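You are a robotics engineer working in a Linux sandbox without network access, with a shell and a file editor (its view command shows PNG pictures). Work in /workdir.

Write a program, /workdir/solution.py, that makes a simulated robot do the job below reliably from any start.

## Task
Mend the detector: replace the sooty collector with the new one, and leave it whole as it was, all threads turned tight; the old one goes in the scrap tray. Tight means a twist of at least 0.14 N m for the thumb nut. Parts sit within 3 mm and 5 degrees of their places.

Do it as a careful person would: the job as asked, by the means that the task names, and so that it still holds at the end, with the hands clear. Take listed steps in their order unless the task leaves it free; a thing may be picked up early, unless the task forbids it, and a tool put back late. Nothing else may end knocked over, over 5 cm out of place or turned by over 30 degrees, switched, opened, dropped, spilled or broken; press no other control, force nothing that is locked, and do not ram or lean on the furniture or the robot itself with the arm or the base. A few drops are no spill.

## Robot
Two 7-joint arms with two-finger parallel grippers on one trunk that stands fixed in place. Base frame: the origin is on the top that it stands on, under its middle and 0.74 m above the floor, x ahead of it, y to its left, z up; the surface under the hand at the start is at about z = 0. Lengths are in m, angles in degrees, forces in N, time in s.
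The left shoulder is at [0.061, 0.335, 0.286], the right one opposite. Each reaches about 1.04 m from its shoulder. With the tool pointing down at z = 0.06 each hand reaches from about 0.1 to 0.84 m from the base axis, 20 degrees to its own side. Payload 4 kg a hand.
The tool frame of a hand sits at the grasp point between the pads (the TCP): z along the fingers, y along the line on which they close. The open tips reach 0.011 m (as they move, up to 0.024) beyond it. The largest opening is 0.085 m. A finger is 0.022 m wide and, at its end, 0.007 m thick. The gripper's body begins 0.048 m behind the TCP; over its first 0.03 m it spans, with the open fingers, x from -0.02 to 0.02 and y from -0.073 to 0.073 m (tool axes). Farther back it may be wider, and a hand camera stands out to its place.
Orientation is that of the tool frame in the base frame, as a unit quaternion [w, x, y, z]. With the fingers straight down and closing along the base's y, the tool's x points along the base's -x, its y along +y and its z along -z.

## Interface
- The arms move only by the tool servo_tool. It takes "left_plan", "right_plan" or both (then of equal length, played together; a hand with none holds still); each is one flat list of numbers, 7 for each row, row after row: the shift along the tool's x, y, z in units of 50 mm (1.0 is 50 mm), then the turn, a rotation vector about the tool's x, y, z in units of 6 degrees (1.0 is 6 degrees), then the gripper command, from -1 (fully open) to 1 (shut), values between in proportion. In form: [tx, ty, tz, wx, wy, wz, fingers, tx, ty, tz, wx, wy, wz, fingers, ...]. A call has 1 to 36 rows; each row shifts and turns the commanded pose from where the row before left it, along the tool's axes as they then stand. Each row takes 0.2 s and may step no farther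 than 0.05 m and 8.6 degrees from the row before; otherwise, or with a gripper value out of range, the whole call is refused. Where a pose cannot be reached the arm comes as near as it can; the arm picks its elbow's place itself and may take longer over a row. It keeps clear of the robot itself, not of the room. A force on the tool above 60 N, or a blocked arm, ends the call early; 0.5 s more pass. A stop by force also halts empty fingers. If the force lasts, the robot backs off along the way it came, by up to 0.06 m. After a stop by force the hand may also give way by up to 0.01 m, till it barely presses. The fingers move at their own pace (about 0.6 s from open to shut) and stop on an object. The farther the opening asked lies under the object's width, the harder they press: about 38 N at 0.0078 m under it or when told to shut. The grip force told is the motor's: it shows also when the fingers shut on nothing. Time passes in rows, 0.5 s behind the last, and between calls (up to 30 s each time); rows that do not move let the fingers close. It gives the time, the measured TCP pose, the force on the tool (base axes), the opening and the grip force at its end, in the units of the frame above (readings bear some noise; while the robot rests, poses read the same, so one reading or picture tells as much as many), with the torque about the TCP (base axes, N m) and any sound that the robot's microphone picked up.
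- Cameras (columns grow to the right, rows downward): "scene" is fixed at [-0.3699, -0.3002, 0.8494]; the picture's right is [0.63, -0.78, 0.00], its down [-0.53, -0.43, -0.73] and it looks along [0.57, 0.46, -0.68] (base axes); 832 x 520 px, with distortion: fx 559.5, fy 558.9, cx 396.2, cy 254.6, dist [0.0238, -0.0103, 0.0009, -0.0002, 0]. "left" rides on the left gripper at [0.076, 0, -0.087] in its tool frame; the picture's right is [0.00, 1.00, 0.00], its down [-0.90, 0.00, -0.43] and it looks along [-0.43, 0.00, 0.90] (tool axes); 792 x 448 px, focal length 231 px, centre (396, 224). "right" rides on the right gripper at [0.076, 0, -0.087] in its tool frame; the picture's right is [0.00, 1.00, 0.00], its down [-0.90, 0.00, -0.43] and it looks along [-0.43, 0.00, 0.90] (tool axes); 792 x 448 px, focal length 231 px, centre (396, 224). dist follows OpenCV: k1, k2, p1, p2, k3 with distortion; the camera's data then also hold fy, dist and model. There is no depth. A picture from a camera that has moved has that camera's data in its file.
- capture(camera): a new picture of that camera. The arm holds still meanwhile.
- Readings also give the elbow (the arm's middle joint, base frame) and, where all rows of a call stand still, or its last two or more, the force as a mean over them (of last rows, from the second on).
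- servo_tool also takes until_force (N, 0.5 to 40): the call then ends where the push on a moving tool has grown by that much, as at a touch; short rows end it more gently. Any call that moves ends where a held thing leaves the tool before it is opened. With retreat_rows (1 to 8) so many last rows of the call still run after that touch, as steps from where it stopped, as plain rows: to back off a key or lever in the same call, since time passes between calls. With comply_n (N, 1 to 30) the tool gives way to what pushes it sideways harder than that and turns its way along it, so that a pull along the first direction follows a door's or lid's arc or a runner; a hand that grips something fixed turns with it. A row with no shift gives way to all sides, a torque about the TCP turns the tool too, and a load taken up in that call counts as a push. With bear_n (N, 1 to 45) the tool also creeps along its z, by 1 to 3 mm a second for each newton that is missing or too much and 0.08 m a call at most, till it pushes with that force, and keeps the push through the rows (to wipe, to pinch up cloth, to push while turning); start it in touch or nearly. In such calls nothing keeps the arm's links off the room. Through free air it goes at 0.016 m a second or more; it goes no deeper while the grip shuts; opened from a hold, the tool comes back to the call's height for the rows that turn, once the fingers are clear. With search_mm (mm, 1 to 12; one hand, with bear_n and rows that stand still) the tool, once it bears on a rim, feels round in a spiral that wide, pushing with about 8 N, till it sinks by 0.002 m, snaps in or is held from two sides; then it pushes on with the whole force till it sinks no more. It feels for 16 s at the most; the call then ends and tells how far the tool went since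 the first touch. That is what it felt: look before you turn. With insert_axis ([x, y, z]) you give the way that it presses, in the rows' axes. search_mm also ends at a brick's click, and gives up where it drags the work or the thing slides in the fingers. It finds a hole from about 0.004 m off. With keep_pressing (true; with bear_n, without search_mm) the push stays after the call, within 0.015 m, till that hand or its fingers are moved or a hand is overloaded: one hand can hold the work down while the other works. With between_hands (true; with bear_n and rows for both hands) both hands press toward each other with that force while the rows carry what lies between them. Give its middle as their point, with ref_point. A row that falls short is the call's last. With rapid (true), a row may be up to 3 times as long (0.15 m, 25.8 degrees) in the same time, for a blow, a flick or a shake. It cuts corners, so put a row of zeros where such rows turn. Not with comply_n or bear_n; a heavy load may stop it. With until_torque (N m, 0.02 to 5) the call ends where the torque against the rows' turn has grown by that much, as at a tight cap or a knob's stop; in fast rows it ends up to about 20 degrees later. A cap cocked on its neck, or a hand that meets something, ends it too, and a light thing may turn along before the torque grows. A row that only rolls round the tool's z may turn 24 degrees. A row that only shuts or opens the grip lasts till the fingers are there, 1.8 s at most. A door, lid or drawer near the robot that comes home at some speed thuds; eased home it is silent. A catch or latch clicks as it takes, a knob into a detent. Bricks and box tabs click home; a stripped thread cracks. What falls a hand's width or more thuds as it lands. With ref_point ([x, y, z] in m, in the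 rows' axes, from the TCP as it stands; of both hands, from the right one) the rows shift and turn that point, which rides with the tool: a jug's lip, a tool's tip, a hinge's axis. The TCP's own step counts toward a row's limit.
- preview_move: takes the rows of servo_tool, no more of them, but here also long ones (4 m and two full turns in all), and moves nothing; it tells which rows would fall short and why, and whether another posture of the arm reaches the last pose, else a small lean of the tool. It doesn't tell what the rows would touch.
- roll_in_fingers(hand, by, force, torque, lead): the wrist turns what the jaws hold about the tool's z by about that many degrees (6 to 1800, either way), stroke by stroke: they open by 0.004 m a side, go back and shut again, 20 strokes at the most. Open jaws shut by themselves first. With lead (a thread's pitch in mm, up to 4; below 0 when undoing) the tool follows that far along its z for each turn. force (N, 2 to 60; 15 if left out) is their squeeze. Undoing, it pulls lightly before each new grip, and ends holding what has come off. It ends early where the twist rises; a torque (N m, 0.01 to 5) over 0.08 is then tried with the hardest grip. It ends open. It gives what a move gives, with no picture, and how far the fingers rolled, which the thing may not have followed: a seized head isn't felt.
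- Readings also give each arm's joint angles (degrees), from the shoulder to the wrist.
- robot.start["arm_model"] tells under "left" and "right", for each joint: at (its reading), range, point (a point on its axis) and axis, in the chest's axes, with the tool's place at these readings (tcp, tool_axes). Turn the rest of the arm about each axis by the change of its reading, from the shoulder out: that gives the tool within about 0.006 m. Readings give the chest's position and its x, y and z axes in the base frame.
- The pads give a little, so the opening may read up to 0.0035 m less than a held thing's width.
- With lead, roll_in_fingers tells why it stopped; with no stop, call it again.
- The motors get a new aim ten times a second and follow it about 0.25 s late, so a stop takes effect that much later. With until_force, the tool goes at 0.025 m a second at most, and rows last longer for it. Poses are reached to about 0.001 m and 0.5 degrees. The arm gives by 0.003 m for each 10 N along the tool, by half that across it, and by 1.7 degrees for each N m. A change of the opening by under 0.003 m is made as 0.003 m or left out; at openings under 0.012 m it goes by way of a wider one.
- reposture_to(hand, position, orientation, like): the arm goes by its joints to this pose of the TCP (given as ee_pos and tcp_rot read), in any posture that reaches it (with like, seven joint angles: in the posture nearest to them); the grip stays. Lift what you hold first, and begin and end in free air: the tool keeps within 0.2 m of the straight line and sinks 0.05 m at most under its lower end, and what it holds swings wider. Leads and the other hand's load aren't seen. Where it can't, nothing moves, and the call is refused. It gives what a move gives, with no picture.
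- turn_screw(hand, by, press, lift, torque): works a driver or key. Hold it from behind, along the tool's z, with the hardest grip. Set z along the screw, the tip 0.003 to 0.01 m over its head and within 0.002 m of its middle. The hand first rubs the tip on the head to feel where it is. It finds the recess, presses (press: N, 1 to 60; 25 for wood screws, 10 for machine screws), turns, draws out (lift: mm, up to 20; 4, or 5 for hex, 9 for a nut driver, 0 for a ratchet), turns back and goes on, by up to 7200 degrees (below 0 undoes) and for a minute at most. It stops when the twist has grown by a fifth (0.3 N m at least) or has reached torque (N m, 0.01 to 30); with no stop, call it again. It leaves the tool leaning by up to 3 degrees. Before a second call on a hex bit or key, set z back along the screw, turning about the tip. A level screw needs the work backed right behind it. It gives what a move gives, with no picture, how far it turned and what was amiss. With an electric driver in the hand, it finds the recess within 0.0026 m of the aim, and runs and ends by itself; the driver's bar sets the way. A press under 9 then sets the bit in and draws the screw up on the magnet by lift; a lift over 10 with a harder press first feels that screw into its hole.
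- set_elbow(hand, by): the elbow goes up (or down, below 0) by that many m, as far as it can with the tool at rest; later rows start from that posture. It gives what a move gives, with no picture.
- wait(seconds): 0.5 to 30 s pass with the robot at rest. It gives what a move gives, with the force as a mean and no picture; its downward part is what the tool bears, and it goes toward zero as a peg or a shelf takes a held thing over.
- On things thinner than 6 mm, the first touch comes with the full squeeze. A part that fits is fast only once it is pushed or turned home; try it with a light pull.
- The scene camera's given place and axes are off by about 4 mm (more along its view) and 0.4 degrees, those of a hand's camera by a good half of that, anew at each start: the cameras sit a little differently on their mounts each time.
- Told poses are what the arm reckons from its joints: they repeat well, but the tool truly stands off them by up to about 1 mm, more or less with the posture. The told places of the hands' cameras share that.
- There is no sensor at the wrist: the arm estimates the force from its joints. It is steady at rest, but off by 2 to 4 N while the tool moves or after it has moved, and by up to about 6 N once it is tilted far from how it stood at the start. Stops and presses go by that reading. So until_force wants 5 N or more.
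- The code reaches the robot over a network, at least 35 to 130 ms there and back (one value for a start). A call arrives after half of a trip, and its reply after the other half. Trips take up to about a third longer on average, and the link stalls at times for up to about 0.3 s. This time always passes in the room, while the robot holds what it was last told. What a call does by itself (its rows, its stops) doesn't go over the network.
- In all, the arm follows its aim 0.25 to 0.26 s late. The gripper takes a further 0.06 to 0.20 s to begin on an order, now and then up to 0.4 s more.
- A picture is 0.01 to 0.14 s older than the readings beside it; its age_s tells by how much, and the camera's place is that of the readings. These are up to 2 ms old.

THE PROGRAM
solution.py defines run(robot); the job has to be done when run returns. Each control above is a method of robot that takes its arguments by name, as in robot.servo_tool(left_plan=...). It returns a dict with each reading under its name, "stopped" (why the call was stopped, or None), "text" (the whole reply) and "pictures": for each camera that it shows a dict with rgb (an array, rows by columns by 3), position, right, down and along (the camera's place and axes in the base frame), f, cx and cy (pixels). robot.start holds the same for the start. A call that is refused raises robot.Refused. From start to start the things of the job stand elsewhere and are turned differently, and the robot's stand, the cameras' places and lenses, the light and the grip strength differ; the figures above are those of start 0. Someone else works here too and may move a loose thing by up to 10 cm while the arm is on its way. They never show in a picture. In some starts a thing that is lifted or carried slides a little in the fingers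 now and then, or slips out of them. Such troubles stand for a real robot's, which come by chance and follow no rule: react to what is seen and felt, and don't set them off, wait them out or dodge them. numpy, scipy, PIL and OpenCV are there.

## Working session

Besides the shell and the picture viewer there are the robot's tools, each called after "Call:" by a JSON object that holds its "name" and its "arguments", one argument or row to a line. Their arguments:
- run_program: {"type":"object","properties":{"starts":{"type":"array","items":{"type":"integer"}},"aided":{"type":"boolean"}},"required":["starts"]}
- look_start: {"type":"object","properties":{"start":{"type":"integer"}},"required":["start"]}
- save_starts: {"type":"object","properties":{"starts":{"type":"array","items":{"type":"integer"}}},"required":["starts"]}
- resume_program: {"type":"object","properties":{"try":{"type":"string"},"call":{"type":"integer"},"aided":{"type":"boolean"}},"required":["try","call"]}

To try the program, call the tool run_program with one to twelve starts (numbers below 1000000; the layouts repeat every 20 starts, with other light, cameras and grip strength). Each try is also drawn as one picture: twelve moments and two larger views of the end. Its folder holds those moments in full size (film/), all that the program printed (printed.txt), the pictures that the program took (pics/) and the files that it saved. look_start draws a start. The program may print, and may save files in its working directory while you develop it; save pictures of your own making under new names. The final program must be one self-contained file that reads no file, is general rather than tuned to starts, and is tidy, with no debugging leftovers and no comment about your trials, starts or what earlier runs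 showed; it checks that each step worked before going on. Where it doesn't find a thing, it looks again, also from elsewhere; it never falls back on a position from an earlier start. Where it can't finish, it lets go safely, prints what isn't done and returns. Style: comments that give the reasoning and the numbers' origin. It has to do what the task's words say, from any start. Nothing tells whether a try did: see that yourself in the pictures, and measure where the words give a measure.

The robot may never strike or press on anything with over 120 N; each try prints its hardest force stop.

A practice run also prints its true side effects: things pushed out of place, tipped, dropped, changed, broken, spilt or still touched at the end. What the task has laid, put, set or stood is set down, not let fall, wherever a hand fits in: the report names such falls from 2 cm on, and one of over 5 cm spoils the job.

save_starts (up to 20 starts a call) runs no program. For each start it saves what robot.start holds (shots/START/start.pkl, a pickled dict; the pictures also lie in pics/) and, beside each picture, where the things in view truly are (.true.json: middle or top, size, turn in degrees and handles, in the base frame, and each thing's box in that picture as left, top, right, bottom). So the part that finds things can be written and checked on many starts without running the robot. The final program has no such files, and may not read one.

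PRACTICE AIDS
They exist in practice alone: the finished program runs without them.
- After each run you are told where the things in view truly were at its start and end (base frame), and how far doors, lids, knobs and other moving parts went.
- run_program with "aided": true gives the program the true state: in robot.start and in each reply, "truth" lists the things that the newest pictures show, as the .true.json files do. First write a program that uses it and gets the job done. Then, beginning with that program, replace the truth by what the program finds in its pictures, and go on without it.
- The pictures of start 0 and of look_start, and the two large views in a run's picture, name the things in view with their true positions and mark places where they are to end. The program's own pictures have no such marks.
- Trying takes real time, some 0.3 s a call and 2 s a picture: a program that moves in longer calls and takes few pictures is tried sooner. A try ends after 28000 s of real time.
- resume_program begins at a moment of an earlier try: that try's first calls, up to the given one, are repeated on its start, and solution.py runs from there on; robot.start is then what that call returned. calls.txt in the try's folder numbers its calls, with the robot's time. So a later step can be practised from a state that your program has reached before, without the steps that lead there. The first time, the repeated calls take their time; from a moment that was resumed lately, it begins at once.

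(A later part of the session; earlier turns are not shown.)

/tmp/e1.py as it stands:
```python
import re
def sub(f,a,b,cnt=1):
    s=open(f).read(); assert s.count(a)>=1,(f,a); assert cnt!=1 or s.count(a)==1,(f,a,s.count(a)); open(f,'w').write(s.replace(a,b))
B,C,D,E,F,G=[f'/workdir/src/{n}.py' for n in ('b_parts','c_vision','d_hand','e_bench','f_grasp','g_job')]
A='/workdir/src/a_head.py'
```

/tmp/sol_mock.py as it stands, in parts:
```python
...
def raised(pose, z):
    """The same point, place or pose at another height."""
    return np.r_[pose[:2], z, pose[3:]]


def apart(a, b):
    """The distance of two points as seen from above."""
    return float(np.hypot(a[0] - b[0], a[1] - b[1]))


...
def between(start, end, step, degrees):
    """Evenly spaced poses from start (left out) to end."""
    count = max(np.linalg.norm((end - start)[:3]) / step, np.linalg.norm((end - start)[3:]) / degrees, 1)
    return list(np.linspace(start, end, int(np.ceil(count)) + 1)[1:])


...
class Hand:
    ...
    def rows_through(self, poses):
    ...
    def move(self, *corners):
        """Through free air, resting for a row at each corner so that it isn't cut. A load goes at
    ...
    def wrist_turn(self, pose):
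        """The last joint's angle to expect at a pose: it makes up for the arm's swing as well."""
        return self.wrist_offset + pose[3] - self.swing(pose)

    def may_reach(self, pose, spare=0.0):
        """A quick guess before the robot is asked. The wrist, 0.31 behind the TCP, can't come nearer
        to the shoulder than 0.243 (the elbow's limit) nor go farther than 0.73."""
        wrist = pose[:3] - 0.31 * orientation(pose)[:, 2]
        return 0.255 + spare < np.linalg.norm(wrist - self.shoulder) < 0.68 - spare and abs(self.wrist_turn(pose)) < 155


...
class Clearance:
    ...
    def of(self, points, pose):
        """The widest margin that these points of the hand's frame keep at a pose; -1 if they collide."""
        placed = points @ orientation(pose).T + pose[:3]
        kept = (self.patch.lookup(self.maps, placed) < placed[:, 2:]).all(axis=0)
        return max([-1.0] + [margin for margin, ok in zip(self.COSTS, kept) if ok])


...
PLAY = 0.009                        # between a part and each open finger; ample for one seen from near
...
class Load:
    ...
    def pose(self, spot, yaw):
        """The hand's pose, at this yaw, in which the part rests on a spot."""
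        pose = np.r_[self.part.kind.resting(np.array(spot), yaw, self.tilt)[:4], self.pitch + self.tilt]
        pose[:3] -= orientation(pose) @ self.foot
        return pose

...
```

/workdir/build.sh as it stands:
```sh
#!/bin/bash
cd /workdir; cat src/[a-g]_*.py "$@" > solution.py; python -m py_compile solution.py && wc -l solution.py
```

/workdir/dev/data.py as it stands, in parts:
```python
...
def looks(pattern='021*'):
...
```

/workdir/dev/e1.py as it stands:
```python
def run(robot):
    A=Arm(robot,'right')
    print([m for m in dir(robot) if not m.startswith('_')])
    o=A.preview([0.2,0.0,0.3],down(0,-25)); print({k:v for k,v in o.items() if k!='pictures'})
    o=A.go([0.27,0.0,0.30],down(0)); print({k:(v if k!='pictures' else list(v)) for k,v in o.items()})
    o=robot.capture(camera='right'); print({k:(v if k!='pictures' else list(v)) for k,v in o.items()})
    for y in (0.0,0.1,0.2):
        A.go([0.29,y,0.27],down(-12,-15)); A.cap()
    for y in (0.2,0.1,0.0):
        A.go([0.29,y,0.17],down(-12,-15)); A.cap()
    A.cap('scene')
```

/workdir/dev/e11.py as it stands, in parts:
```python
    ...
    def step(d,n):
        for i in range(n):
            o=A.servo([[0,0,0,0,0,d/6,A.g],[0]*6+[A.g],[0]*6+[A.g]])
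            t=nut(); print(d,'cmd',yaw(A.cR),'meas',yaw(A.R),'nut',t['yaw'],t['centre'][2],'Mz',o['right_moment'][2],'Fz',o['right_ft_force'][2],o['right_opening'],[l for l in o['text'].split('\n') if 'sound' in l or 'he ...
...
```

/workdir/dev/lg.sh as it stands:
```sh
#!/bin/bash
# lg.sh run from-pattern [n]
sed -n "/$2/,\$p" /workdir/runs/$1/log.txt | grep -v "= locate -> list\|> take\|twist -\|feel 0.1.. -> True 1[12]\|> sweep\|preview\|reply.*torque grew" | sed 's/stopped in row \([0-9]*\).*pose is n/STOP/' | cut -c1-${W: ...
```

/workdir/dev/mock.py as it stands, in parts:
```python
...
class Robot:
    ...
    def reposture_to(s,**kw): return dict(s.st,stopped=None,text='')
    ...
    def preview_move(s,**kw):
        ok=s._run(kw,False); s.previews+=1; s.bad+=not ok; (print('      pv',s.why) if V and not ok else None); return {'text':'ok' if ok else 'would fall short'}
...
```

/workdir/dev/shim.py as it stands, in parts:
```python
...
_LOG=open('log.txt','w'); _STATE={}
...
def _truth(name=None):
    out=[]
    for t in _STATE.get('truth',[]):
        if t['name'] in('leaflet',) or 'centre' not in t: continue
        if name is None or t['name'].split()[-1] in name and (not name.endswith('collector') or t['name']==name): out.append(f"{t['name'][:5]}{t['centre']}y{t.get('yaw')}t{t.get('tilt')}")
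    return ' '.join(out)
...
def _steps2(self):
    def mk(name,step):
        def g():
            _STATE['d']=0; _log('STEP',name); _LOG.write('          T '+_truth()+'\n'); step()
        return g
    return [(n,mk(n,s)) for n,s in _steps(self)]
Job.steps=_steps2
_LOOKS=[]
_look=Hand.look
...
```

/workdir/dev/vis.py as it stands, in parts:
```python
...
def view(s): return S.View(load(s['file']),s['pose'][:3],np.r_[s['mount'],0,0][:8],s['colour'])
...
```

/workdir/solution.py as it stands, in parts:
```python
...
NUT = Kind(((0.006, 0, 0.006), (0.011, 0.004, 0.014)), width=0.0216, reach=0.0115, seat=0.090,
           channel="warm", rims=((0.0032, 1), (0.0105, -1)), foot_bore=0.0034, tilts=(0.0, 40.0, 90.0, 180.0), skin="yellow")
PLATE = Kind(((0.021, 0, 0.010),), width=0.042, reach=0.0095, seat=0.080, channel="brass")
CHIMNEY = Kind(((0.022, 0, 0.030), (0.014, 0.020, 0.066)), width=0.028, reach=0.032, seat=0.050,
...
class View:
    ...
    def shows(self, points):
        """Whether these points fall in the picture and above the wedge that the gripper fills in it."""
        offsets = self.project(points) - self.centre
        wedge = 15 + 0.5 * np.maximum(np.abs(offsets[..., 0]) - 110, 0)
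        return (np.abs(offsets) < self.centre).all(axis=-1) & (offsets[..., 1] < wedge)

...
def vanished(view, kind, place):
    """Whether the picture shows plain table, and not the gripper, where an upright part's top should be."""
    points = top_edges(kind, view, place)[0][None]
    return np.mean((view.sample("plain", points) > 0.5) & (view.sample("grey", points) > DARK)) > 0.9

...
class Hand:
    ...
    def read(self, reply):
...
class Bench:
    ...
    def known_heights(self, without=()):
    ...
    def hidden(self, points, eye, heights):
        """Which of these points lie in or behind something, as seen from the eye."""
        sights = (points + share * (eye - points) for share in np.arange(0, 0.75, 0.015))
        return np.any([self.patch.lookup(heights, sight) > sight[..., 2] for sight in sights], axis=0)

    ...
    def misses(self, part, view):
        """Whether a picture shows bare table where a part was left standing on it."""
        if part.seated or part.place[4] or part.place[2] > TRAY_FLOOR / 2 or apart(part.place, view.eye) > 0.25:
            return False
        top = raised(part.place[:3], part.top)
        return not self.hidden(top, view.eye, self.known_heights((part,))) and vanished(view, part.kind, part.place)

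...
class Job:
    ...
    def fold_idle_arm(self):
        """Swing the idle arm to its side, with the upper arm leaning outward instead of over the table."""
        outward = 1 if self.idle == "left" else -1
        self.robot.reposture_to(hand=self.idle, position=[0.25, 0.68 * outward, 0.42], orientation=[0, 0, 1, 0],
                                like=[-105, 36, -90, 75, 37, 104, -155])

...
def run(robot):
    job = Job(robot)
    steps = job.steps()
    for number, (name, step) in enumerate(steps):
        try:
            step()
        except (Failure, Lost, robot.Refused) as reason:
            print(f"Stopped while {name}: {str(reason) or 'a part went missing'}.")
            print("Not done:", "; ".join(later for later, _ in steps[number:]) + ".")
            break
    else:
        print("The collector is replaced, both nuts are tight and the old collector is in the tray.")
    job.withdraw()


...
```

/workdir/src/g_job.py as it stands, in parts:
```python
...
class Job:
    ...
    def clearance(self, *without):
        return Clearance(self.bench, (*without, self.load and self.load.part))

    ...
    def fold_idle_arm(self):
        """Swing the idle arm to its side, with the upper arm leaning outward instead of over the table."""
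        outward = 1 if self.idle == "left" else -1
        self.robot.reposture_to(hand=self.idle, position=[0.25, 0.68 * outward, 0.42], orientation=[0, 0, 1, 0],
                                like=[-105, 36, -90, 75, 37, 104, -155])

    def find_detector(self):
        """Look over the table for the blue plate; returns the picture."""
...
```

View /tmp/a.png

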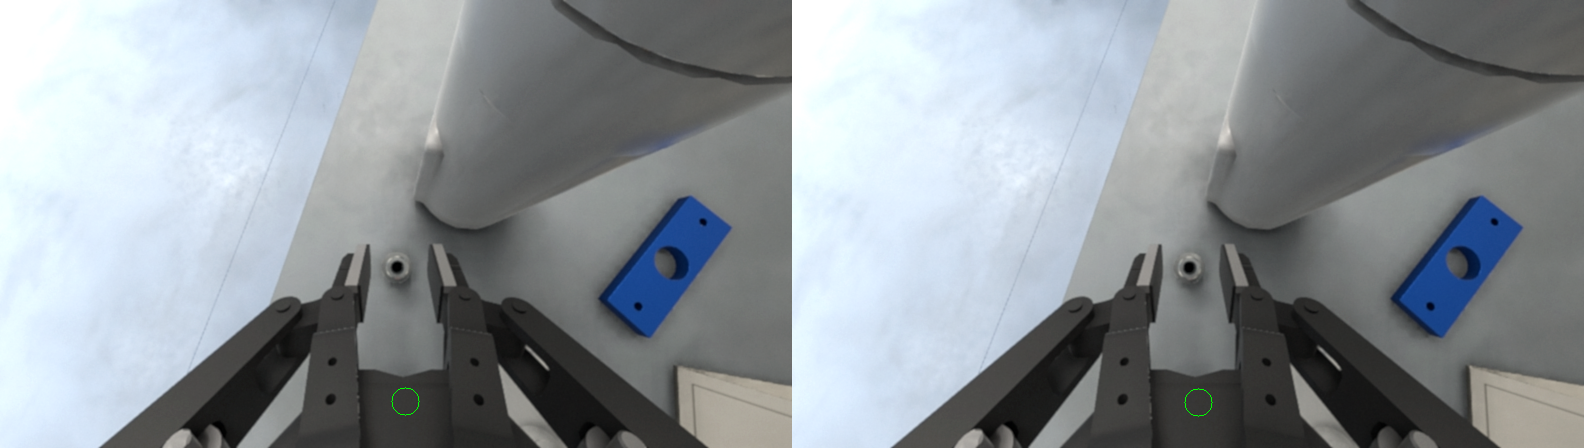

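```bash
cd /workdir && cat > /tmp/e2.py <<'E'
exec(open('/tmp/e1.py').read())
sub(E,'''        return not self.hidden(top, view.eye, self.known_heights((part,))) and vanished(view, part.kind, part.place)''',
'''        in_sight = view.shows(top) and not self.hidden(top, view.eye, self.known_heights((part,)))
        return in_sight and vanished(view, part.kind, part.place)''')
sub(G,'''        self.robot.reposture_to(hand=self.idle, position=[0.25, 0.68 * outward, 0.42], orientation=[0, 0, 1, 0],
                                like=[-105, 36, -90, 75, 37, 104, -155])''','''        with suppress(self.robot.Refused):      # where it stands it only leaves the other less room
            self.robot.reposture_to(hand=self.idle, position=[0.25, 0.68 * outward, 0.42], orientation=[0, 0, 1, 0],
                                    like=[-105, 36, -90, 75, 37, 104, -155])''')
sub(G,'''        except (Failure, Lost, robot.Refused) as reason:''','''        except Exception as reason:      # whatever went wrong, the hand must still let go safely''')
sub(B,'''           channel="warm", rims=((0.0032, 1), (0.0105, -1)), foot_bore=0.0034, tilts=(0.0, 40.0, 90.0, 180.0), skin="yellow")''',
'''           channel="warm", rims=((0.0032, 1), (0.0105, -1)), foot_bore=0.0034, tilts=(0.0, 40.0, 90.0, 180.0),
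           skin="yellow")''')
E
python /tmp/e2.py; ./build.sh; awk 'length>120{print NR": "length": "$0}' solution.py; python -m pyflakes solution.py 2>&1 | head; grep -n "_tb\|except" dev/shim.py | head
```

```text
1734 solution.py
1016: 122:                 cost = 3 * askew + 60 * abs(slide) + 4 * (aside != 0) + 2 * (play != PLAY) + 0.012 / past + abs(lean) / 30
1510: 121:             if sum(self.hand.may_reach(p) and clearance.of(points, raised(p, p[2] + 0.01)) >= 0.007 for p in poses) >= 6:
python3.13: No module named pyflakes
4:import time as _time, traceback as _tb, pickle as _pk
33:        except (Lost,Failure) as e:
80:            except s.Refused as e: _log('   refused',k,str(e)); raise
94:    except Exception: _LOG.write(_tb.format_exc()); print(_tb.format_exc()[-700:])
```

```bash
cd /workdir && cat > /tmp/e2.py <<'E'
exec(open('/tmp/e1.py').read())
sub(F,'''                cost = 3 * askew + 60 * abs(slide) + 4 * (aside != 0) + 2 * (play != PLAY) + 0.012 / past + abs(lean) / 30
''','''                cost = 3 * askew + 60 * abs(slide) + 4 * (aside != 0) + 2 * (play != PLAY)
                cost += 0.012 / past + abs(lean) / 30
''')
sub(G,'''            if sum(self.hand.may_reach(p) and clearance.of(points, raised(p, p[2] + 0.01)) >= 0.007 for p in poses) >= 6:
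''','''            good = [self.hand.may_reach(p) and clearance.of(points, raised(p, p[2] + 0.01)) >= 0.007 for p in poses]
            if sum(good) >= 6:
''')
s=open('/workdir/dev/shim.py').read()
s=s.replace("""_LOG.write('          T '+_truth()+'\\n'); step()""","""_LOG.write('          T '+_truth()+'\\n')
            try: step()
            except (Failure,Lost): raise
            except Exception: _LOG.write(_tb.format_exc()); print(_tb.format_exc()[-700:]); raise""")
open('/workdir/dev/shim.py','w').write(s)
E
python /tmp/e2.py; ./build.sh dev/shim.py; cp -r src /tmp/src_033
```

```text
1834 solution.py
```

Call:
{"name": "run_program", "arguments": {
  "starts": [114,116,117,118,100,119,111,112],
  "aided": true
}}

```text
start 114: the program ran to its end; ended at 1057 s after 593 calls; force stops 0; side effects: none; picture: runs/033_start114/film.png
truly, at the start (base frame, m): new collector middle [0.174, 0.26, 0.022], turned 28.0 degrees; detector chimney middle [0.138, 0.135, 0.083], turned -90.0 degrees; clamp plate middle [0.138, 0.135, 0.085], turned -90.0 degrees; thumb nut middle [0.138, 0.185, 0.097], turned -90.0 degrees; thumb nut middle [0.138, 0.085, 0.097], turned -90.0 degrees; scrap tray top [0.118, -0.165, 0.004], turned -90.0 degrees; leaflet middle [0.343, 0.192, 0.133], turned -91.0 degrees
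truly, at the end (base frame, m): detector chimney middle [0.138, 0.135, 0.083], turned -90.0 degrees; clamp plate middle [0.138, 0.135, 0.085], turned -90.0 degrees; thumb nut middle [0.138, 0.185, 0.097], turned -67.0 degrees; thumb nut middle [0.138, 0.085, 0.097], turned 44.0 degrees; sooty collector middle [0.118, -0.141, 0.026], turned 150.0 degrees; scrap tray top [0.118, -0.165, 0.004], turned -90.0 degrees; scrap tray middle [0.118, -0.165, 0.013], turned -90.0 degrees; leaflet middle [0.343, 0.192, 0.133], turned -91.0 degrees
The collector is replaced, both nuts are tight and the old collector is in the tray.

start 116: the program ran to its end; ended at 1605 s after 1141 calls; force stops 0; side effects: none; picture: runs/033_start116/film.png
truly, at the start (base frame, m): new collector middle [0.158, -0.009, 0.022], turned 64.0 degrees; detector chimney middle [0.138, 0.185, 0.083], turned -90.0 degrees; clamp plate middle [0.138, 0.185, 0.085], turned -90.0 degrees; thumb nut middle [0.138, 0.235, 0.097], turned -90.0 degrees; thumb nut middle [0.138, 0.135, 0.097], turned -90.0 degrees; scrap tray top [0.118, -0.115, 0.004], turned -90.0 degrees; leaflet middle [0.359, 0.214, 0.133], turned -101.0 degrees; scrap tray middle [0.118, -0.115, 0.013], turned -90.0 degrees
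truly, at the end (base frame, m): new collector middle [0.139, 0.185, 0.07], turned 64.0 degrees; detector chimney middle [0.138, 0.185, 0.083], turned -91.0 degrees; clamp plate middle [0.138, 0.185, 0.085], turned -91.0 degrees; thumb nut middle [0.138, 0.235, 0.097], turned -46.0 degrees; thumb nut middle [0.138, 0.135, 0.097], turned -11.0 degrees; sooty collector middle [0.117, -0.087, 0.026], turned 0.0 degrees; scrap tray top [0.118, -0.115, 0.004], turned -90.0 degrees; scrap tray middle [0.118, -0.115, 0.013], turned -90.0 degrees; leaflet middle [0.359, 0.214, 0.133], turned -101.0 degrees
The collector is replaced, both nuts are tight and the old collector is in the tray.

start 117: the program ran to its end; ended at 1102 s after 656 calls; force stops 0; side effects: none; picture: runs/033_start117/film.png
truly, at the start (base frame, m): new collector middle [0.261, 0.187, 0.022], turned -62.0 degrees; detector chimney middle [0.138, 0.135, 0.083], turned -90.0 degrees; clamp plate middle [0.138, 0.135, 0.085], turned -90.0 degrees; thumb nut middle [0.138, 0.185, 0.097], turned -90.0 degrees; thumb nut middle [0.138, 0.085, 0.097], turned -90.0 degrees; scrap tray top [0.192, -0.032, 0.004], turned -84.0 degrees; leaflet middle [0.456, 0.194, 0.133], turned -104.0 degrees; scrap tray middle [0.192, -0.032, 0.013], turned -84.0 degrees
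truly, at the end (base frame, m): new collector middle [0.138, 0.135, 0.07], turned -62.0 degrees; detector chimney middle [0.138, 0.136, 0.083], turned -90.0 degrees; clamp plate middle [0.139, 0.136, 0.085], turned -90.0 degrees; thumb nut middle [0.138, 0.185, 0.097], turned 141.0 degrees; thumb nut middle [0.138, 0.085, 0.097], turned -41.0 degrees; sooty collector middle [0.192, -0.032, 0.026], turned -88.0 degrees; scrap tray top [0.192, -0.032, 0.004], turned -84.0 degrees; scrap tray middle [0.192, -0.032, 0.013], turned -84.0 degrees; leaflet middle [0.456, 0.194, 0.133], turned -104.0 degrees
The collector is replaced, both nuts are tight and the old collector is in the tray.

start 118: the program ran to its end; ended at 1121 s after 663 calls; force stops 0; side effects: none; picture: runs/033_start118/film.png
truly, at the start (base frame, m): detector chimney middle [0.138, 0.135, 0.083], turned -90.0 degrees; clamp plate middle [0.138, 0.135, 0.085], turned -90.0 degrees; thumb nut middle [0.138, 0.185, 0.097], turned -90.0 degrees; thumb nut middle [0.138, 0.085, 0.097], turned -90.0 degrees; scrap tray top [0.118, -0.165, 0.004], turned -90.0 degrees; leaflet middle [0.426, 0.1, 0.133], turned -84.0 degrees
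truly, at the end (base frame, m): detector chimney middle [0.138, 0.136, 0.083], turned -90.0 degrees; clamp plate middle [0.138, 0.136, 0.085], turned 90.0 degrees; thumb nut middle [0.138, 0.185, 0.097], turned -45.0 degrees; thumb nut middle [0.138, 0.085, 0.097], turned -79.0 degrees; sooty collector middle [0.119, -0.142, 0.026], turned 143.0 degrees; scrap tray top [0.118, -0.166, 0.004], turned -90.0 degrees; scrap tray middle [0.118, -0.166, 0.013], turned -90.0 degrees; leaflet middle [0.426, 0.1, 0.133], turned -84.0 degrees
The collector is replaced, both nuts are tight and the old collector is in the tray.

start 100: the program ran to its end; ended at 1128 s after 658 calls; force stops 0; side effects: none; picture: runs/033_start100/film.png
truly, at the start (base frame, m): new collector middle [0.115, 0.047, 0.022], turned -99.0 degrees; detector chimney middle [0.138, 0.135, 0.083], turned -90.0 degrees; clamp plate middle [0.138, 0.135, 0.085], turned -90.0 degrees; thumb nut middle [0.138, 0.085, 0.097], turned -90.0 degrees; scrap tray top [0.118, -0.165, 0.004], turned -90.0 degrees; leaflet middle [0.392, 0.1, 0.133], turned -102.0 degrees; scrap tray middle [0.118, -0.165, 0.013], turned -90.0 degrees
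truly, at the end (base frame, m): detector chimney middle [0.138, 0.136, 0.083], turned -91.0 degrees; clamp plate middle [0.138, 0.136, 0.085], turned -90.0 degrees; thumb nut middle [0.138, 0.185, 0.097], turned -74.0 degrees; thumb nut middle [0.138, 0.085, 0.097], turned -47.0 degrees; sooty collector middle [0.118, -0.141, 0.026], turned -88.0 degrees; scrap tray top [0.118, -0.165, 0.004], turned -90.0 degrees; scrap tray middle [0.118, -0.165, 0.013], turned -90.0 degrees; leaflet middle [0.392, 0.1, 0.133], turned -102.0 degrees
The collector is replaced, both nuts are tight and the old collector is in the tray.

start 119: the program ran to its end; ended at 1087 s after 651 calls; force stops 0; side effects: none; picture: runs/033_start119/film.png
truly, at the start (base frame, m): new collector middle [0.148, 0.03, 0.022], turned 59.0 degrees; detector chimney middle [0.062, -0.135, 0.083], turned 90.0 degrees; clamp plate middle [0.062, -0.135, 0.085], turned 90.0 degrees; thumb nut middle [0.062, -0.185, 0.097], turned 90.0 degrees; thumb nut middle [0.062, -0.085, 0.097], turned 90.0 degrees; scrap tray top [0.082, 0.165, 0.004], turned 90.0 degrees
truly, at the end (base frame, m): detector chimney middle [0.062, -0.136, 0.083], turned 90.0 degrees; clamp plate middle [0.062, -0.136, 0.085], turned 89.0 degrees; thumb nut middle [0.062, -0.185, 0.097], turned 118.0 degrees; thumb nut middle [0.062, -0.085, 0.097], turned 114.0 degrees; sooty collector middle [0.081, 0.161, 0.026], turned 120.0 degrees; scrap tray top [0.082, 0.165, 0.004], turned 90.0 degrees; scrap tray middle [0.082, 0.165, 0.013], turned 90.0 degrees; leaflet middle [-0.239, -0.089, 0.133], turned 93.0 degrees
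The collector is replaced, both nuts are tight and the old collector is in the tray.

start 111: the program ran to its end; ended at 1156 s after 757 calls; force stops 0; side effects: none; picture: runs/033_start111/film.png
truly, at the start (base frame, m): new collector middle [0.271, 0.095, 0.022], turned -38.0 degrees; detector chimney middle [0.138, 0.135, 0.083], turned -90.0 degrees; clamp plate middle [0.138, 0.135, 0.085], turned -90.0 degrees; thumb nut middle [0.138, 0.185, 0.097], turned -90.0 degrees; thumb nut middle [0.138, 0.085, 0.097], turned -90.0 degrees; scrap tray top [0.118, -0.165, 0.004], turned -90.0 degrees; leaflet middle [0.455, 0.137, 0.133], turned -94.0 degrees; scrap tray middle [0.118, -0.165, 0.013], turned -90.0 degrees
truly, at the end (base frame, m): insulator ring middle [0.138, 0.135, 0.049], turned -90.0 degrees; new collector middle [0.182, -0.085, 0.019], turned -70.0 degrees; insulator ring middle [0.211, 0.302, 0.007], turned -121.0 degrees; detector chimney middle [0.242, 0.157, 0.033], turned -90.0 degrees; clamp plate middle [0.227, -0.019, 0.005], turned -90.0 degrees; thumb nut middle [0.243, 0.237, 0.007], turned -11.0 degrees; thumb nut middle [0.051, 0.141, 0.007], turned 19.0 degrees; sooty collector middle [0.117, -0.161, 0.026], turned 150.0 degrees; scrap tray top [0.118, -0.165, 0.004], turned -90.0 degrees; scrap tray middle [0.118, -0.165, 0.013], turned -90.0 degrees; leaflet middle [0.455, 0.137, 0.133], turned -94.0 degrees
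Stopped while fitting the new collector: could not find the new collector.
Not done: fitting the new collector; fitting the insulator ring; fitting the chimney; fitting the clamp plate; screwing on the first nut; screwing on the second nut; tightening the first nut; checking the scrap tray.

start 112: the program ran to its end; ended at 1066 s after 610 calls; force stops 0; side effects: none; picture: runs/033_start112/film.png
truly, at the start (base frame, m): new collector middle [0.066, 0.241, 0.022], turned -53.0 degrees; detector chimney middle [0.138, 0.135, 0.083], turned -90.0 degrees; clamp plate middle [0.138, 0.135, 0.085], turned -90.0 degrees; thumb nut middle [0.138, 0.185, 0.097], turned -90.0 degrees; thumb nut middle [0.138, 0.085, 0.097], turned -90.0 degrees; scrap tray top [0.174, -0.056, 0.004], turned 145.0 degrees; leaflet middle [0.464, 0.118, 0.133], turned -101.0 degrees; scrap tray middle [0.174, -0.056, 0.013], turned 145.0 degrees
truly, at the end (base frame, m): detector chimney middle [0.138, 0.135, 0.083], turned -86.0 degrees; clamp plate middle [0.138, 0.136, 0.085], turned -91.0 degrees; thumb nut middle [0.138, 0.185, 0.097], turned -58.0 degrees; thumb nut middle [0.138, 0.085, 0.097], turned -48.0 degrees; sooty collector middle [0.175, -0.058, 0.026], turned -90.0 degrees; scrap tray top [0.174, -0.056, 0.004], turned 145.0 degrees; scrap tray middle [0.174, -0.056, 0.013], turned 145.0 degrees; leaflet middle [0.464, 0.118, 0.133], turned -101.0 degrees
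The collector is replaced, both nuts are tight and the old collector is in the tray.
```

```bash
cd /workdir && for s in 114 116 117 118 100 119 111 112; do echo == $s $(grep -c "" runs/033_start$s/log.txt); grep "! \(approach\|reach_for\|grip\|feel\|search\)\|> search" runs/033_start$s/log.txt | cut -c1-100 | tail -n +2 | head -24; done; W=150 dev/lg.sh 033_start111 "STEP fitting the new" 400 | grep -v "= fit \|locate\|stray" | head -90
```

```text
== 114 439
== 116 622
== 117 503
445 t=782     ! reach_for Lost 
445 t=782   > search second thumb nut
== 118 504
266 t=492     ! approach Lost 
266 t=492   > search new collector
361 t=623     ! approach Lost 
361 t=623   > search clamp plate
== 100 520
319 t=569     ! approach Lost 
319 t=569   > search clamp plate
366 t=634     ! approach Lost 
366 t=634   > search clamp plate
== 119 448
== 111 717
206 t=393     > search new collector
530 t=712     ! reach_for Lost 
530 t=712   > search new collector
619 t=884     ! reach_for Lost 
619 t=884   > search new collector
755 t=1148   ! search Failure could not find the new collector
== 112 467
253 t=478 STEP fitting the new collector
          T insul[0.138, 0.135, 0.049]y-90.0t0 new c[0.318, 0.009, 0.011]y63.0t98 detec[0.242, 0.157, 0.033]y-90.0t0 clamp[0.227, -0.019, 0.005]y-90.0
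253 t=478 > carry new collector f
254 t=480     = approach -> None 
256 t=488     = approach -> O(6.1 [0.3038 0.0178 0.0279 -185.0 24.0] t98 g77 ROUGH) 
259 t=490     = sight -> True new collector [0.3050 0.0264 0.0145 307.0 98.5] 
          T new c[0.318, 0.009, 0.011]y63.0t98 
261 t=494     = feel 0.028 -> False 28.500 
261 t=494     = reach_for -> (O(6.1 [0.3044 0.0195 0.0279 -188.0 24.0] t98 g77 ROUGH) False) new collector [0.3050 0.0264 0.0145 307.0 98.5] cpu5
263 t=497     = grip -> None 24.500 [0.0275 0.0000 0.0285] -74.405 98.500 False 
264 t=499     = feel 0.063 -> False 62.600 
264 t=499   > fit_on [0.1379 0.1344 0.0480] list49
264 t=499   < fit_on -> False 
264 t=499   > park 0.000
266 t=508     = approach -> O(1.2 [0.1430 -0.0115 0.0293 -30.0 24.1] t0 g44) 
267 t=510     = feel 0.014 -> True 30.100 
269 t=513     = set_down [0.1430 -0.0115 0.0293 -30.0 24.1] -> None [0.1438 -0.0116 0.0799 -30.1 24.0] 
272 t=517     = approach -> O(2.9 [0.1479 -0.0130 0.0245 -30.1 54.0] t0 g44) 
274 t=518     = sight -> True new collector [0.1417 -0.0140 0.0145 124.0 98.5] 
          T new c[0.129, 0.005, 0.011]y-122.0t98 
274 t=518     > confirm new collector [0.1417 -0.0140 0.0145 124.0 98.5]
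276 t=523       = approach -> O(0.0 [0.1512 -0.0085 0.0862 -30.0 0.0] t0 g0) 
280 t=530       = approach -> O(0.0 [0.1420 0.0257 0.0862 60.0 0.0] t0 g0) 
282 t=531       = sight -> True new collector [0.1404 -0.0142 0.0145 123.0 98.5] 
          T new c[0.129, 0.005, 0.011]y-122.0t98 
282 t=531     < confirm -> (True (V V)) 
284 t=538     = approach -> O(22.0 [0.1301 0.0017 0.0278 123.0 -30.0] t98 g44) 
288 t=543     = feel 0.028 -> False 27.500 
288 t=543     = reach_for -> (O(22.0 [0.1301 0.0017 0.0278 123.0 -30.0] t98 g44) False) new collector [0.1404 -0.0142 0.0145 123.0 98.5] cpu7
290 t=546     = grip -> None 16.100 [0.0224 0.0000 0.0021] -128.437 98.500 False 
291 t=548     = feel 0.061 -> False 60.900 
291 t=548   > fit_on [0.1379 0.1344 0.0480] list49
291 t=548   < fit_on -> False 
291 t=548   > park 0.000
421 t=569     = approach -> O(2.6 [0.2757 -0.1670 0.0275 120.0 -29.9] t0 g44) 
421 t=569     = approach -> O(2.6 [0.2757 -0.1670 0.0275 120.0 -29.9] t0 g44) cpu4
422    reply ['right hand out of reach, approached as far as the arm can: row 12 (row 12: joint 1, 3, 7 at its end (1 is at the shoulder); short by 0.
422 t=572     = feel 0.013 -> True 27.600 
424 t=574     = set_down [0.2757 -0.1670 0.0275 120.0 -29.9] -> None [0.2775 -0.1673 0.0767 120.4 -29.6] 
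437    reply ['right hand out of reach, approached as far as the arm can: row 9 (row 9: joint 4 at its end (1 is at the shoulder); short by 0.002 m an
437 t=580     = approach -> O(22.4 [0.2748 -0.1642 0.0279 -60.2 24.0] t-98 g44) 
439 t=582     = sight -> True new collector [0.2875 -0.1867 0.0145 120.0 98.5] 
          T new c[0.277, -0.167, 0.011]y-126.0t98 
441 t=589     = feel 0.028 -> False 27.800 
441 t=589     = reach_for -> (O(22.4 [0.2768 -0.1682 0.0279 -60.0 24.0] t-98 g44) False) new collector [0.2875 -0.1867 0.0145 120.0 98.5] 
443 t=592     = grip -> None 16.100 [-0.0248 0.0000 0.0040] 122.585 -98.500 False 
444 t=594     = feel 0.062 -> False 61.700 
444 t=594   > fit_on [0.1379 0.1344 0.0480] list49
444 t=594   < fit_on -> False 
444 t=594   > park 0.000
446 t=598     = approach -> O(3.1 [0.2584 -0.2286 0.0283 -60.0 24.1] t0 g44) 
447 t=601     = feel 0.013 -> True 28.400 
449 t=603     = set_down [0.2584 -0.2286 0.0283 -60.0 24.1] -> None [0.2591 -0.2286 0.0784 -60.0 23.9] 
454 t=610     = approach -> O(22.4 [0.2509 -0.2148 0.0279 -60.0 -24.0] t-98 g44) 
456 t=611     = sight -> True new collector [0.2684 -0.2459 0.0145 120.0 98.5] 
          T new c[0.259, -0.229, 0.011]y-126.0t98 
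458 t=615     = feel 0.028 -> False 28.000 
458 t=615     = reach_for -> (O(22.4 [0.2499 -0.2138 0.0279 -60.0 -24.0] t-98 g44) False) new collector [0.2684 -0.2459 0.0145 120.0 98.5] 
460 t=617     = grip -> None 16.100 [-0.0291 0.0000 0.0278] 74.344 -98.500 False 
461 t=619     = feel 0.062 -> False 61.800 
461 t=619   > fit_on [0.1379 0.1344 0.0480] list49
461 t=619   < fit_on -> False 
461 t=619   > park 0.000
464 t=630     = approach -> O(2.0 [0.2760 0.2919 0.0279 30.0 -24.2] t0 g44) 
465 t=633     = feel 0.013 -> True 27.800 
467 t=635     = set_down [0.2760 0.2919 0.0279 30.0 -24.2] -> None [0.2764 0.2920 0.0779 29.7 -24.1] 
472 t=639     = approach -> O(21.6 [0.2837 0.2965 0.0255 29.7 0.0] t-98 g44) 
474 t=640     = sight -> True new collector [0.3115 0.3101 0.0145 207.0 98.5] 
          T new c[0.292, 0.302, 0.011]y-36.0t98 
476 t=645     = feel 0.026 -> False 25.000 
476 t=645     = reach_for -> (O(21.6 [0.2855 0.2968 0.0255 27.0 0.0] t-98 g44) False) new collector [0.3115 0.3101 0.0145 207.0 98.5] 
478 t=647     = grip -> None 16.100 [-0.0293 0.0000 0.0109] 98.309 -98.500 False 
479 t=649     = feel 0.059 -> False 59.300 
479 t=649   > fit_on [0.1379 0.1344 0.0480] list49
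479 t=649   < fit_on -> False 
479 t=649   > park 0.000
481 t=658     = approach -> O(2.4 [0.3060 -0.1235 0.0253 90.0 -0.2] t0 g44) 
482 t=661     = feel 0.010 -> True 25.400 
484 t=663     = set_down [0.3060 -0.1235 0.0253 90.0 -0.2] -> None [0.3069 -0.1242 0.0749 90.1 -0.3] 
487 t=672     = approach -> O(2.9 [0.3069 -0.1354 0.0245 -89.9 54.0] t0 g44) 
489 t=673     = sight -> True new collector [0.3069 -0.0937 0.0145 270.0 98.5] 
          T new c[0.307, -0.114, 0.011]y24.0t98 
491 t=677     = feel 0.025 -> False 24.500 
491 t=677     = reach_for -> (O(2.9 [0.3069 -0.1354 0.0245 -90.0 54.0] t0 g44) False) new collector [0.3069 -0.0937 0.0145 270.0 98.5] 
493 t=679     = grip -> None 16.100 [0.0168 0.0000 0.0396] -44.790 0.000 False 
494 t=681     = feel 0.058 -> False 58.200 
494 t=681   > fit_on [0.1379 0.1344 0.0480] list49
494 t=681   < fit_on -> False 
494 t=681   > park 0.000
514    reply ["right hand out of reach, approached as far as the arm can: row 14 (row 14: the arm would meet the robot's body; short by 0.019 m and 7.
```

```bash
cd /workdir && python - <<'E'
import sys; sys.path.insert(0,'dev')
from vis import *
last=None
for s in looks('033_start111'):
    t=[(t['centre'],t.get('tilt')) for t in s['truth'] or [] if t['name']=='new collector']
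    if t and t!=last and s['n']<260: print(s['n'],t); last=t
E
sed -n '/^1[6-9][0-9] t/,/^253 t/p' runs/033_start111/log.txt | grep -v "= fit \|locate\|stray\|twist\|^  *T\|preview" | cut -c1-170 | tail -52
```

```text
5 [([0.271, 0.095, 0.022], 0)]
206 [([0.318, 0.009, 0.011], 98)]
184 t=359     = feel 0.010 -> True 25.000 
186 t=361     = set_down [0.2260 -0.0203 0.0250 -90.0 -0.1] -> None [0.2267 -0.0206 0.0752 -90.2 0.2] 
186 t=361 STEP taking off the chimney
186 t=361 > carry chimney
186 t=361   > take chimney 0.000
189 t=366     = approach -> O(0.7 [0.1379 0.1344 0.1080 -90.0 0.0] t0 g46) 
193 t=370     = feel 0.108 -> False 107.700 
193 t=370     = reach_for -> (O(0.7 [0.1379 0.1344 0.1080 -90.0 0.0] t0 g46) False) chimney [0.1379 0.1344 0.0500 90.0 0.0] 
195 t=373     = grip -> None 28.000 [0.0004 0.0000 0.0579] -0.324 0.000 False 
196 t=377     = feel 0.187 -> False 186.900 
196 t=377   > park 0.000
198 t=383     = approach -> O(0.8 [0.2420 0.1559 0.0579 -90.0 -0.3] t0 g46) 
199 t=386     = feel 0.043 -> True 58.100 
201 t=388     = set_down [0.2420 0.1559 0.0579 -90.0 -0.3] -> None [0.2429 0.1560 0.1080 -89.8 -0.6] 
201 t=388 STEP taking off the insulator ring
201 t=388 > carry insulator ring
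201 t=388   > take insulator ring 0.000
204 t=392     = approach -> O(0.7 [0.1379 0.1344 0.0850 -90.0 0.0] t0 g47) 
206 t=393     > search new collector
206 t=393       = leads -> () 
208 t=397       = approach -> O(0.0 [0.2705 0.0695 0.2200 -90.0 0.0] t0 g0) 
210 t=398       = leads -> ((0.483 [0.3038 0.0244 0.0145 311.0 98.5]) (0.429 [0.3120 0.0150 0.0008 60.0 6.0]) (0.387 [0.1861 0.1000 0.0440 0.0 180.0]) (0.293 [0.2044 -0.0
210 t=398       > confirm new collector [0.3038 0.0244 0.0145 311.0 98.5]
212 t=406         = approach -> O(0.8 [0.2779 -0.0152 0.0768 -150.0 15.0] t0 g0) 
216 t=414         = approach -> O(0.8 [0.3200 0.0080 0.0897 0.0 -15.0] t0 g0) 
218 t=415         = sight -> True new collector [0.3041 0.0247 0.0145 310.0 98.5] 
218 t=415       < confirm -> (True (V V)) 
220 t=422     = approach -> O(0.0 [0.1379 0.1344 0.0850 90.0 0.0] t0 g47) 
224 t=427     = feel 0.085 -> False 84.300 
224 t=427     = reach_for -> (O(0.0 [0.1379 0.1344 0.0850 90.0 0.0] t0 g47) False) insulator ring [0.1379 0.1344 0.0590 90.0 0.0] cpu11
226 t=429     = grip -> None 29.000 [-0.0001 0.0000 0.0253] -0.081 0.000 False 
227 t=432     = feel 0.134 -> False 134.100 
227 t=432   > park 0.000
229 t=438     = approach -> O(1.2 [0.2099 0.2999 0.0253 60.0 -0.1] t0 g47) 
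230 t=441     = feel 0.010 -> True 25.300 
232 t=443     = set_down [0.2099 0.2999 0.0253 60.0 -0.1] -> None [0.2089 0.3012 0.0748 60.1 0.1] 
232 t=443 STEP scrapping the sooty collector
232 t=443 = pitch_for_tray -> -12.000 
232 t=443 > carry sooty collector f -12.000
232 t=443   > take sooty collector -12.000
235 t=449     = approach -> O(0.7 [0.1355 0.1344 0.0888 0.0 -12.0] t0 g33) 
239 t=453     = feel 0.089 -> False 88.800 
239 t=453     = reach_for -> (O(0.7 [0.1355 0.1344 0.0888 0.0 -12.0] t0 g33) False) sooty collector [0.1379 0.1344 0.0480 90.0 0.0] 
241 t=456     = grip -> None 16.100 [0.0059 0.0000 0.0406] -11.934 0.000 False 
242 t=458     = feel 0.131 -> False 131.900 
244 t=465   = approach -> O(0.0 [0.1183 -0.1598 0.0449 -120.0 -11.9] t0 g34) 
246 t=466   = find_tray -> None ([0.1170 -0.1650] 92.000) 
247 t=471   = feel 0.030 -> True 45.100 
249 t=473   = set_down [0.1183 -0.1598 0.0449 -120.0 -11.9] -> None [0.1184 -0.1607 0.0951 -120.2 -11.5] 
249 t=473 > scrapped
251 t=477   = approach -> O(0.0 [0.0923 -0.1615 0.1640 -180.0 0.0] t0 g0) 
253 t=478   = find_tray -> None ([0.1170 -0.1680] 88.000) 
```

```bash
cd /workdir && python - <<'E'
import sys; sys.path.insert(0,'dev')
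from vis import *
for s in looks('033_start111'):
    t=[(t['centre'],t.get('tilt')) for t in s['truth'] or [] if t['name']=='new collector']
    if s['n']<210: print(s['n'],t,s['pose'].round(3).tolist())
E
sed -n '1,/^186 t/p' runs/033_start111/log.txt | grep "approach\|reply\|set_down" | grep -v torque | cut -c1-200 | tail -14; grep "set_down" runs/032_start111/log.txt | head -4 | cut -c1-100; ls runs/033_start111/film | head -20
```

```text
5 [([0.271, 0.095, 0.022], 0)] [0.18, -0.001, 0.33, 0.0, 0.115]
9 [([0.271, 0.095, 0.022], 0)] [0.135, 0.129, 0.16, 41.581, 0.041]
13 [([0.271, 0.095, 0.022], 0)] [0.135, 0.13, 0.16, -33.245, -0.077]
17 [([0.271, 0.095, 0.022], 0)] [0.135, 0.129, 0.16, -108.392, -0.026]
21 [([0.271, 0.095, 0.022], 0)] [0.135, 0.128, 0.16, -183.436, 0.104]
25 [([0.271, 0.095, 0.022], 0)] [0.248, 0.094, 0.104, -180.0, -0.115]
29 [([0.271, 0.095, 0.022], 0)] [0.271, 0.069, 0.104, -90.081, 0.081]
35 [([0.271, 0.095, 0.022], 0)] [0.138, 0.084, 0.166, -204.486, -0.088]
106 [([0.271, 0.095, 0.022], 0)] [0.138, 0.185, 0.166, -143.637, -0.254]
176 [([0.271, 0.095, 0.022], 0)] [0.138, 0.133, 0.154, -89.676, 0.324]
191 [([0.271, 0.095, 0.022], 0)] [0.137, 0.135, 0.158, -90.162, 0.162]
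206 [([0.318, 0.009, 0.011], 98)] [0.138, 0.134, 0.135, -90.162, 0.405]
11 t=21 = approach -> O(0.0 [0.1350 0.1290 0.1600 -33.3 0.0] t0 g0) 
15 t=27 = approach -> O(0.0 [0.1350 0.1290 0.1600 -108.3 0.0] t0 g0) 
19 t=32 = approach -> O(0.0 [0.1350 0.1290 0.1600 -183.3 0.0] t0 g0) 
23 t=55     = approach -> O(0.0 [0.2471 0.0941 0.1040 -180.0 0.0] t0 g0) 
27 t=61     = approach -> O(0.0 [0.2721 0.0691 0.1040 -90.0 0.0] t0 g0) 
33 t=72       = approach -> O(0.0 [0.1379 0.0844 0.1165 -204.9 0.0] t0 g40) 
97 t=193     = approach -> O(0.4 [0.0500 0.1400 0.0265 0.0 0.0] t0 g40) 
100 t=197     = set_down [0.0500 0.1400 0.0265 0.0 0.0] -> None [0.0505 0.1400 0.0770 0.1 -0.0] 
104 t=204       = approach -> O(0.0 [0.1379 0.1844 0.1165 -143.8 0.0] t0 g40) 
168 t=329     = approach -> O(0.7 [0.2420 0.2360 0.0265 30.0 0.0] t0 g40) 
171 t=334     = set_down [0.2420 0.2360 0.0265 30.0 0.0] -> None [0.2418 0.2363 0.0769 29.9 0.3] 
174 t=340     = approach -> O(0.7 [0.1379 0.1344 0.1045 -90.0 0.0] t0 g60) 
183 t=357     = approach -> O(1.2 [0.2260 -0.0203 0.0250 -90.0 -0.1] t0 g60) 
186 t=361     = set_down [0.2260 -0.0203 0.0250 -90.0 -0.1] -> None [0.2267 -0.0206 0.0752 -90.2 0.2] 
100 t=196     = set_down [0.0500 0.1400 0.0265 0.0 0.0] -> None [0.0497 0.1395 0.0770 -0.1 -0.0] 
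171 t=331     = set_down [0.2420 0.2360 0.0265 30.0 0.0] -> None [0.2419 0.2354 0.0773 30.1 -0.1] 
186 t=356     = set_down [0.2260 -0.0200 0.0242 30.0 0.0] -> None [0.2254 -0.0201 0.0747 30.1 0.2] 
201 t=384     = set_down [0.2424 0.1567 0.0574 60.0 0.2] -> None [0.2418 0.1569 0.1078 60.0 0.3] 
00_0s.png
01_53s.png
02_91s.png
03_136s.png
04_195s.png
05_270s.png
06_423s.png
07_580s.png
08_757s.png
09_884s.png
10_1038s.png
11_1156s.png
```

```bash
cd /workdir && grep -n "heard" runs/033_start111/log.txt | head -3 | cut -c1-150; grep -A3 "^249 t=473   > search" runs/032_start105/log.txt | head -1; python - <<'E'
import sys; sys.path.insert(0,'dev')
from vis import *
for f in sorted(glob.glob('/workdir/runs/0[23]*/looks.pkl')):
    run=f.split('/')[-2]
    if run[:3] in ('025','026','027','030','031'): continue
    last={}
    for s in looks(run):
        for t in s['truth'] or []:
            if t['name'] in('new collector','leaflet','scrap tray') and 'centre' in t:
                c=np.array(t['centre']); k=t['name']
                if k in last and np.linalg.norm(c-last[k][0])>0.015 and c[2]<0.14 and (k!='new collector' or (c[2]<0.03 and last[k][0][2]<0.03 and last[k][2]==0)): print(run,k,last[k][1],s['n'],last[k][0],c,t.get('tilt'))
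                last[k]=(c,s['n'],t.get('tilt',0))
E
```

```text
249 t=473   > search new collector
021_start8 new collector 160 172 [0.231 0.239 0.022] [0.176 0.344 0.022] 0
023_start10 new collector 484 499 [ 0.045 -0.105  0.022] [0.049 0.109 0.022] 0
024_start10 new collector 379 392 [ 0.045 -0.105  0.022] [0.098 0.059 0.022] 0
028_start0 new collector 135 139 [0.115 0.047 0.022] [ 0.096 -0.02   0.011] 98
028_start1 new collector 21 25 [0.115 0.117 0.022] [0.141 0.064 0.011] 98
028_start10 new collector 420 433 [ 0.045 -0.105  0.022] [0.098 0.06  0.022] 0
032_start105 new collector 236 241 [ 0.056 -0.145  0.022] [ 0.029 -0.2    0.022] 0
032_start105 new collector 272 285 [ 0.029 -0.2    0.022] [0.225 0.14  0.022] 0
032_start106 new collector 248 261 [ 0.091 -0.031  0.022] [0.034 0.092 0.022] 0
032_start107 new collector 302 315 [0.017 0.235 0.022] [ 0.13  -0.02   0.022] 0
032_start112 new collector 248 261 [0.066 0.241 0.022] [0.034 0.092 0.022] 0
033_start111 new collector 191 206 [0.271 0.095 0.022] [0.318 0.009 0.011] 98
033_start112 new collector 244 257 [0.066 0.241 0.022] [0.321 0.252 0.022] 0
033_start118 new collector 245 257 [0.087 0.068 0.022] [0.002 0.188 0.022] 0
```

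```bash
cd /workdir && sed -n '/^494 t=681   > park/,$p' runs/033_start111/log.txt | grep -v "= fit \|= locate\|preview\|> take\|fit_on" | cut -c1-210 | head -64
```

```text
494 t=681   > park 0.000
514    reply ["right hand out of reach, approached as far as the arm can: row 14 (row 14: the arm would meet the robot's body; short by 0.019 m and 7.0 degrees)"]
514 t=688     = approach -> O(2.0 [0.1700 -0.0542 0.0399 -120.0 -44.8] t0 g34) 
515 t=693     = feel 0.025 -> True 54.300 
517 t=695     = set_down [0.1700 -0.0542 0.0399 -120.0 -44.8] -> None [0.2059 -0.0658 0.1040 -116.1 -32.5] 
520 t=700     = approach -> O(0.0 [0.2001 -0.0759 0.0390 -116.1 0.0] t0 g33) 
522 t=701     = sight -> False new collector [0.2001 -0.0759 0.0000 -116.1 0.0] 
          T new c[0.182, -0.085, 0.019]y-70.0t52 
522 t=701     > confirm new collector [0.2001 -0.0759 0.0000 -116.1 0.0]
524 t=705       = approach -> O(0.0 [0.2001 -0.1009 0.1040 -90.0 0.0] t0 g0) 
528 t=711       = approach -> O(0.0 [0.2251 -0.0759 0.1040 0.0 0.0] t0 g0) 
530 t=712       = sight -> False new collector [0.2001 -0.0759 0.0000 -116.1 0.0] 
          T new c[0.182, -0.085, 0.019]y-70.0t52 
530 t=712     < confirm -> (False (V V)) 
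530 t=712     ! reach_for Lost 
530 t=712   ! take Lost 
530 t=712   > search new collector
530 t=712     = leads -> () 
532 t=716     = approach -> O(0.0 [0.2251 -0.0759 0.2200 0.0 0.0] t0 g0) 
534 t=717     = leads -> ((0.394 [0.2231 -0.0224 0.0100 0.0 0.0]) (0.479 [0.2650 0.2012 0.0145 117.0 98.5]) (0.255 [0.1324 0.2106 0.0145 0.0 98.5]) (0.289 [0.1771 0.0856 0.0440 0.0 180.0])) cpu4
534 t=717     > confirm new collector [0.2650 0.2012 0.0145 117.0 98.5]
536 t=726       = approach -> O(0.0 [0.2801 0.2206 0.0862 0.0 0.0] t0 g0) 
540 t=731       = approach -> O(0.0 [0.2551 0.2456 0.0862 90.0 0.0] t0 g0) 
542 t=732       = sight -> False new collector [0.2650 0.2012 0.0145 117.0 98.5] 
          T new c[0.182, -0.085, 0.019]y-70.0t52 
542 t=732     < confirm -> (False (V V)) 
542 t=732     = leads -> list8 cpu4
544 t=741     = approach -> O(0.0 [0.2000 0.0250 0.2200 90.0 0.0] t0 g0) 
546 t=742     = leads -> ((0.475 [0.1817 0.0986 0.0000 0.0 0.0]) (0.352 [0.2257 -0.0204 0.0100 0.0 0.0]) (0.216 [0.1634 0.0487 0.0447 60.0 168.0]) (0.256 [0.1145 0.0653 0.0104 -40.0 74.5])) cpu3
546 t=742     > confirm new collector [0.1817 0.0986 0.0000 0.0 0.0]
548 t=751       = approach -> O(1.5 [0.2067 0.0986 0.1040 0.0 0.0] t0 g0) 
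552 t=757       = approach -> O(1.5 [0.1817 0.0736 0.1040 -90.0 0.0] t0 g0) 
554 t=758       = sight -> False new collector [0.1817 0.0986 0.0000 0.0 0.0] 
          T new c[0.182, -0.085, 0.019]y-70.0t52 
554 t=758     < confirm -> (False (V V)) 
554 t=758     = leads -> list8 cpu4
556 t=767     = approach -> O(0.0 [0.2125 0.1383 0.2200 -60.0 0.0] t0 g0) 
558 t=768     = leads -> ((0.432 [0.1405 0.2164 0.0440 0.0 180.0]) (0.530 [0.1444 0.1459 0.0901 -120.0 150.0]) (0.350 [0.1775 0.1634 0.0000 0.0 0.0]) (0.267 [0.1810 0.1121 0.0145 266.0 98.5])) 
558 t=768     > confirm new collector [0.1444 0.1459 0.0901 -120.0 150.0]
560 t=774       = approach -> O(0.0 [0.1514 0.1148 0.1541 -60.0 0.0] t0 g0) 
564 t=780       = approach -> O(0.0 [0.1605 0.1489 0.1541 30.0 0.0] t0 g0) 
566 t=781       = sight -> False new collector [0.1444 0.1459 0.0901 -120.0 150.0] 
          T new c[0.182, -0.085, 0.019]y-70.0t52 
566 t=781     < confirm -> (False (V V)) 
566 t=781     = leads -> list8 cpu6
566 t=781     > confirm new collector [0.1969 0.2823 0.0434 17.8 155.7]
568 t=791       = approach -> O(1.5 [0.2271 0.2975 0.1067 30.0 0.0] t0 g0) 
572 t=797       = approach -> O(1.5 [0.1930 0.3067 0.1067 120.0 0.0] t0 g0) 
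574 t=798       = sight -> False new collector [0.1969 0.2823 0.0434 17.8 155.7] 
          T new c[0.182, -0.085, 0.019]y-70.0t52 
574 t=798     < confirm -> (False (V V)) 
574 t=798     = leads -> list8 cpu4
574 t=798     > confirm new collector [0.1405 0.2164 0.0440 0.0 180.0]
576 t=806       = approach -> O(1.5 [0.1280 0.2380 0.1040 120.0 0.0] t0 g0) 
580 t=812       = approach -> O(1.5 [0.1621 0.2289 0.1040 30.0 0.0] t0 g0) 
582 t=813       = sight -> False new collector [0.1405 0.2164 0.0440 0.0 180.0] 
          T new c[0.182, -0.085, 0.019]y-70.0t52 
582 t=813     < confirm -> (False (V V)) 
582 t=813     = leads -> list8 cpu5
582 t=813     > confirm new collector [0.2010 0.2784 0.0440 29.4 159.3]
584 t=822       = approach -> O(1.5 [0.2294 0.2947 0.1068 30.0 0.0] t0 g0) 
588 t=828       = approach -> O(1.5 [0.1953 0.3039 0.1068 120.0 0.0] t0 g0) 
590 t=829       = sight -> False new collector [0.2010 0.2784 0.0440 29.4 159.3] 
          T new c[0.182, -0.085, 0.019]y-70.0t52 
```

```bash
cd /workdir && cat > dev/reachmap.py <<'E'


# ---- reach map ----
def run(robot):
    import pickle,time
    job=Job(robot); hand=job.hand; job.fold_idle_arm(); job.find_detector()
    s=1 if job.side=='left' else -1
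    home=np.array([0.25,0.0,0.22,hand.pose[3]-hand.wrist_turn(hand.pose),0.0]); hand.move(raised(home,0.33),home)
    rng=np.random.default_rng(int(time.time()*1000)%100000); out=[]
    while len(out)<1500:
        p=np.array([rng.uniform(-0.05,0.45),rng.uniform(-0.4,0.4),0.03,rng.uniform(-360,360),rng.choice([0,0,-24,24,-36,-45,54,62])])
        if not hand.may_reach(p): continue
        if min(apart(p,(0,0))-0.03,apart(p,(0.061,0.335)),apart(p,(0.061,-0.335)))<0.08: continue
        poses=[hand.pose]
        for c in (raised(p,0.2),p): poses+=between(poses[-1],c,0.08,35.0)
        plan=[v for r in hand.rows_through(poses[1:]) for v in r]
        try: t=robot.preview_move(**{job.side+'_plan':plan})['text']
        except robot.Refused as e: t='refused '+str(e)
        out.append((p,hand.wrist_turn(p),len(poses)-1,t))
    pickle.dump((job.side,out),open('reach.pkl','wb'))
E
./build.sh dev/reachmap.py
```

```text
1756 solution.py
```

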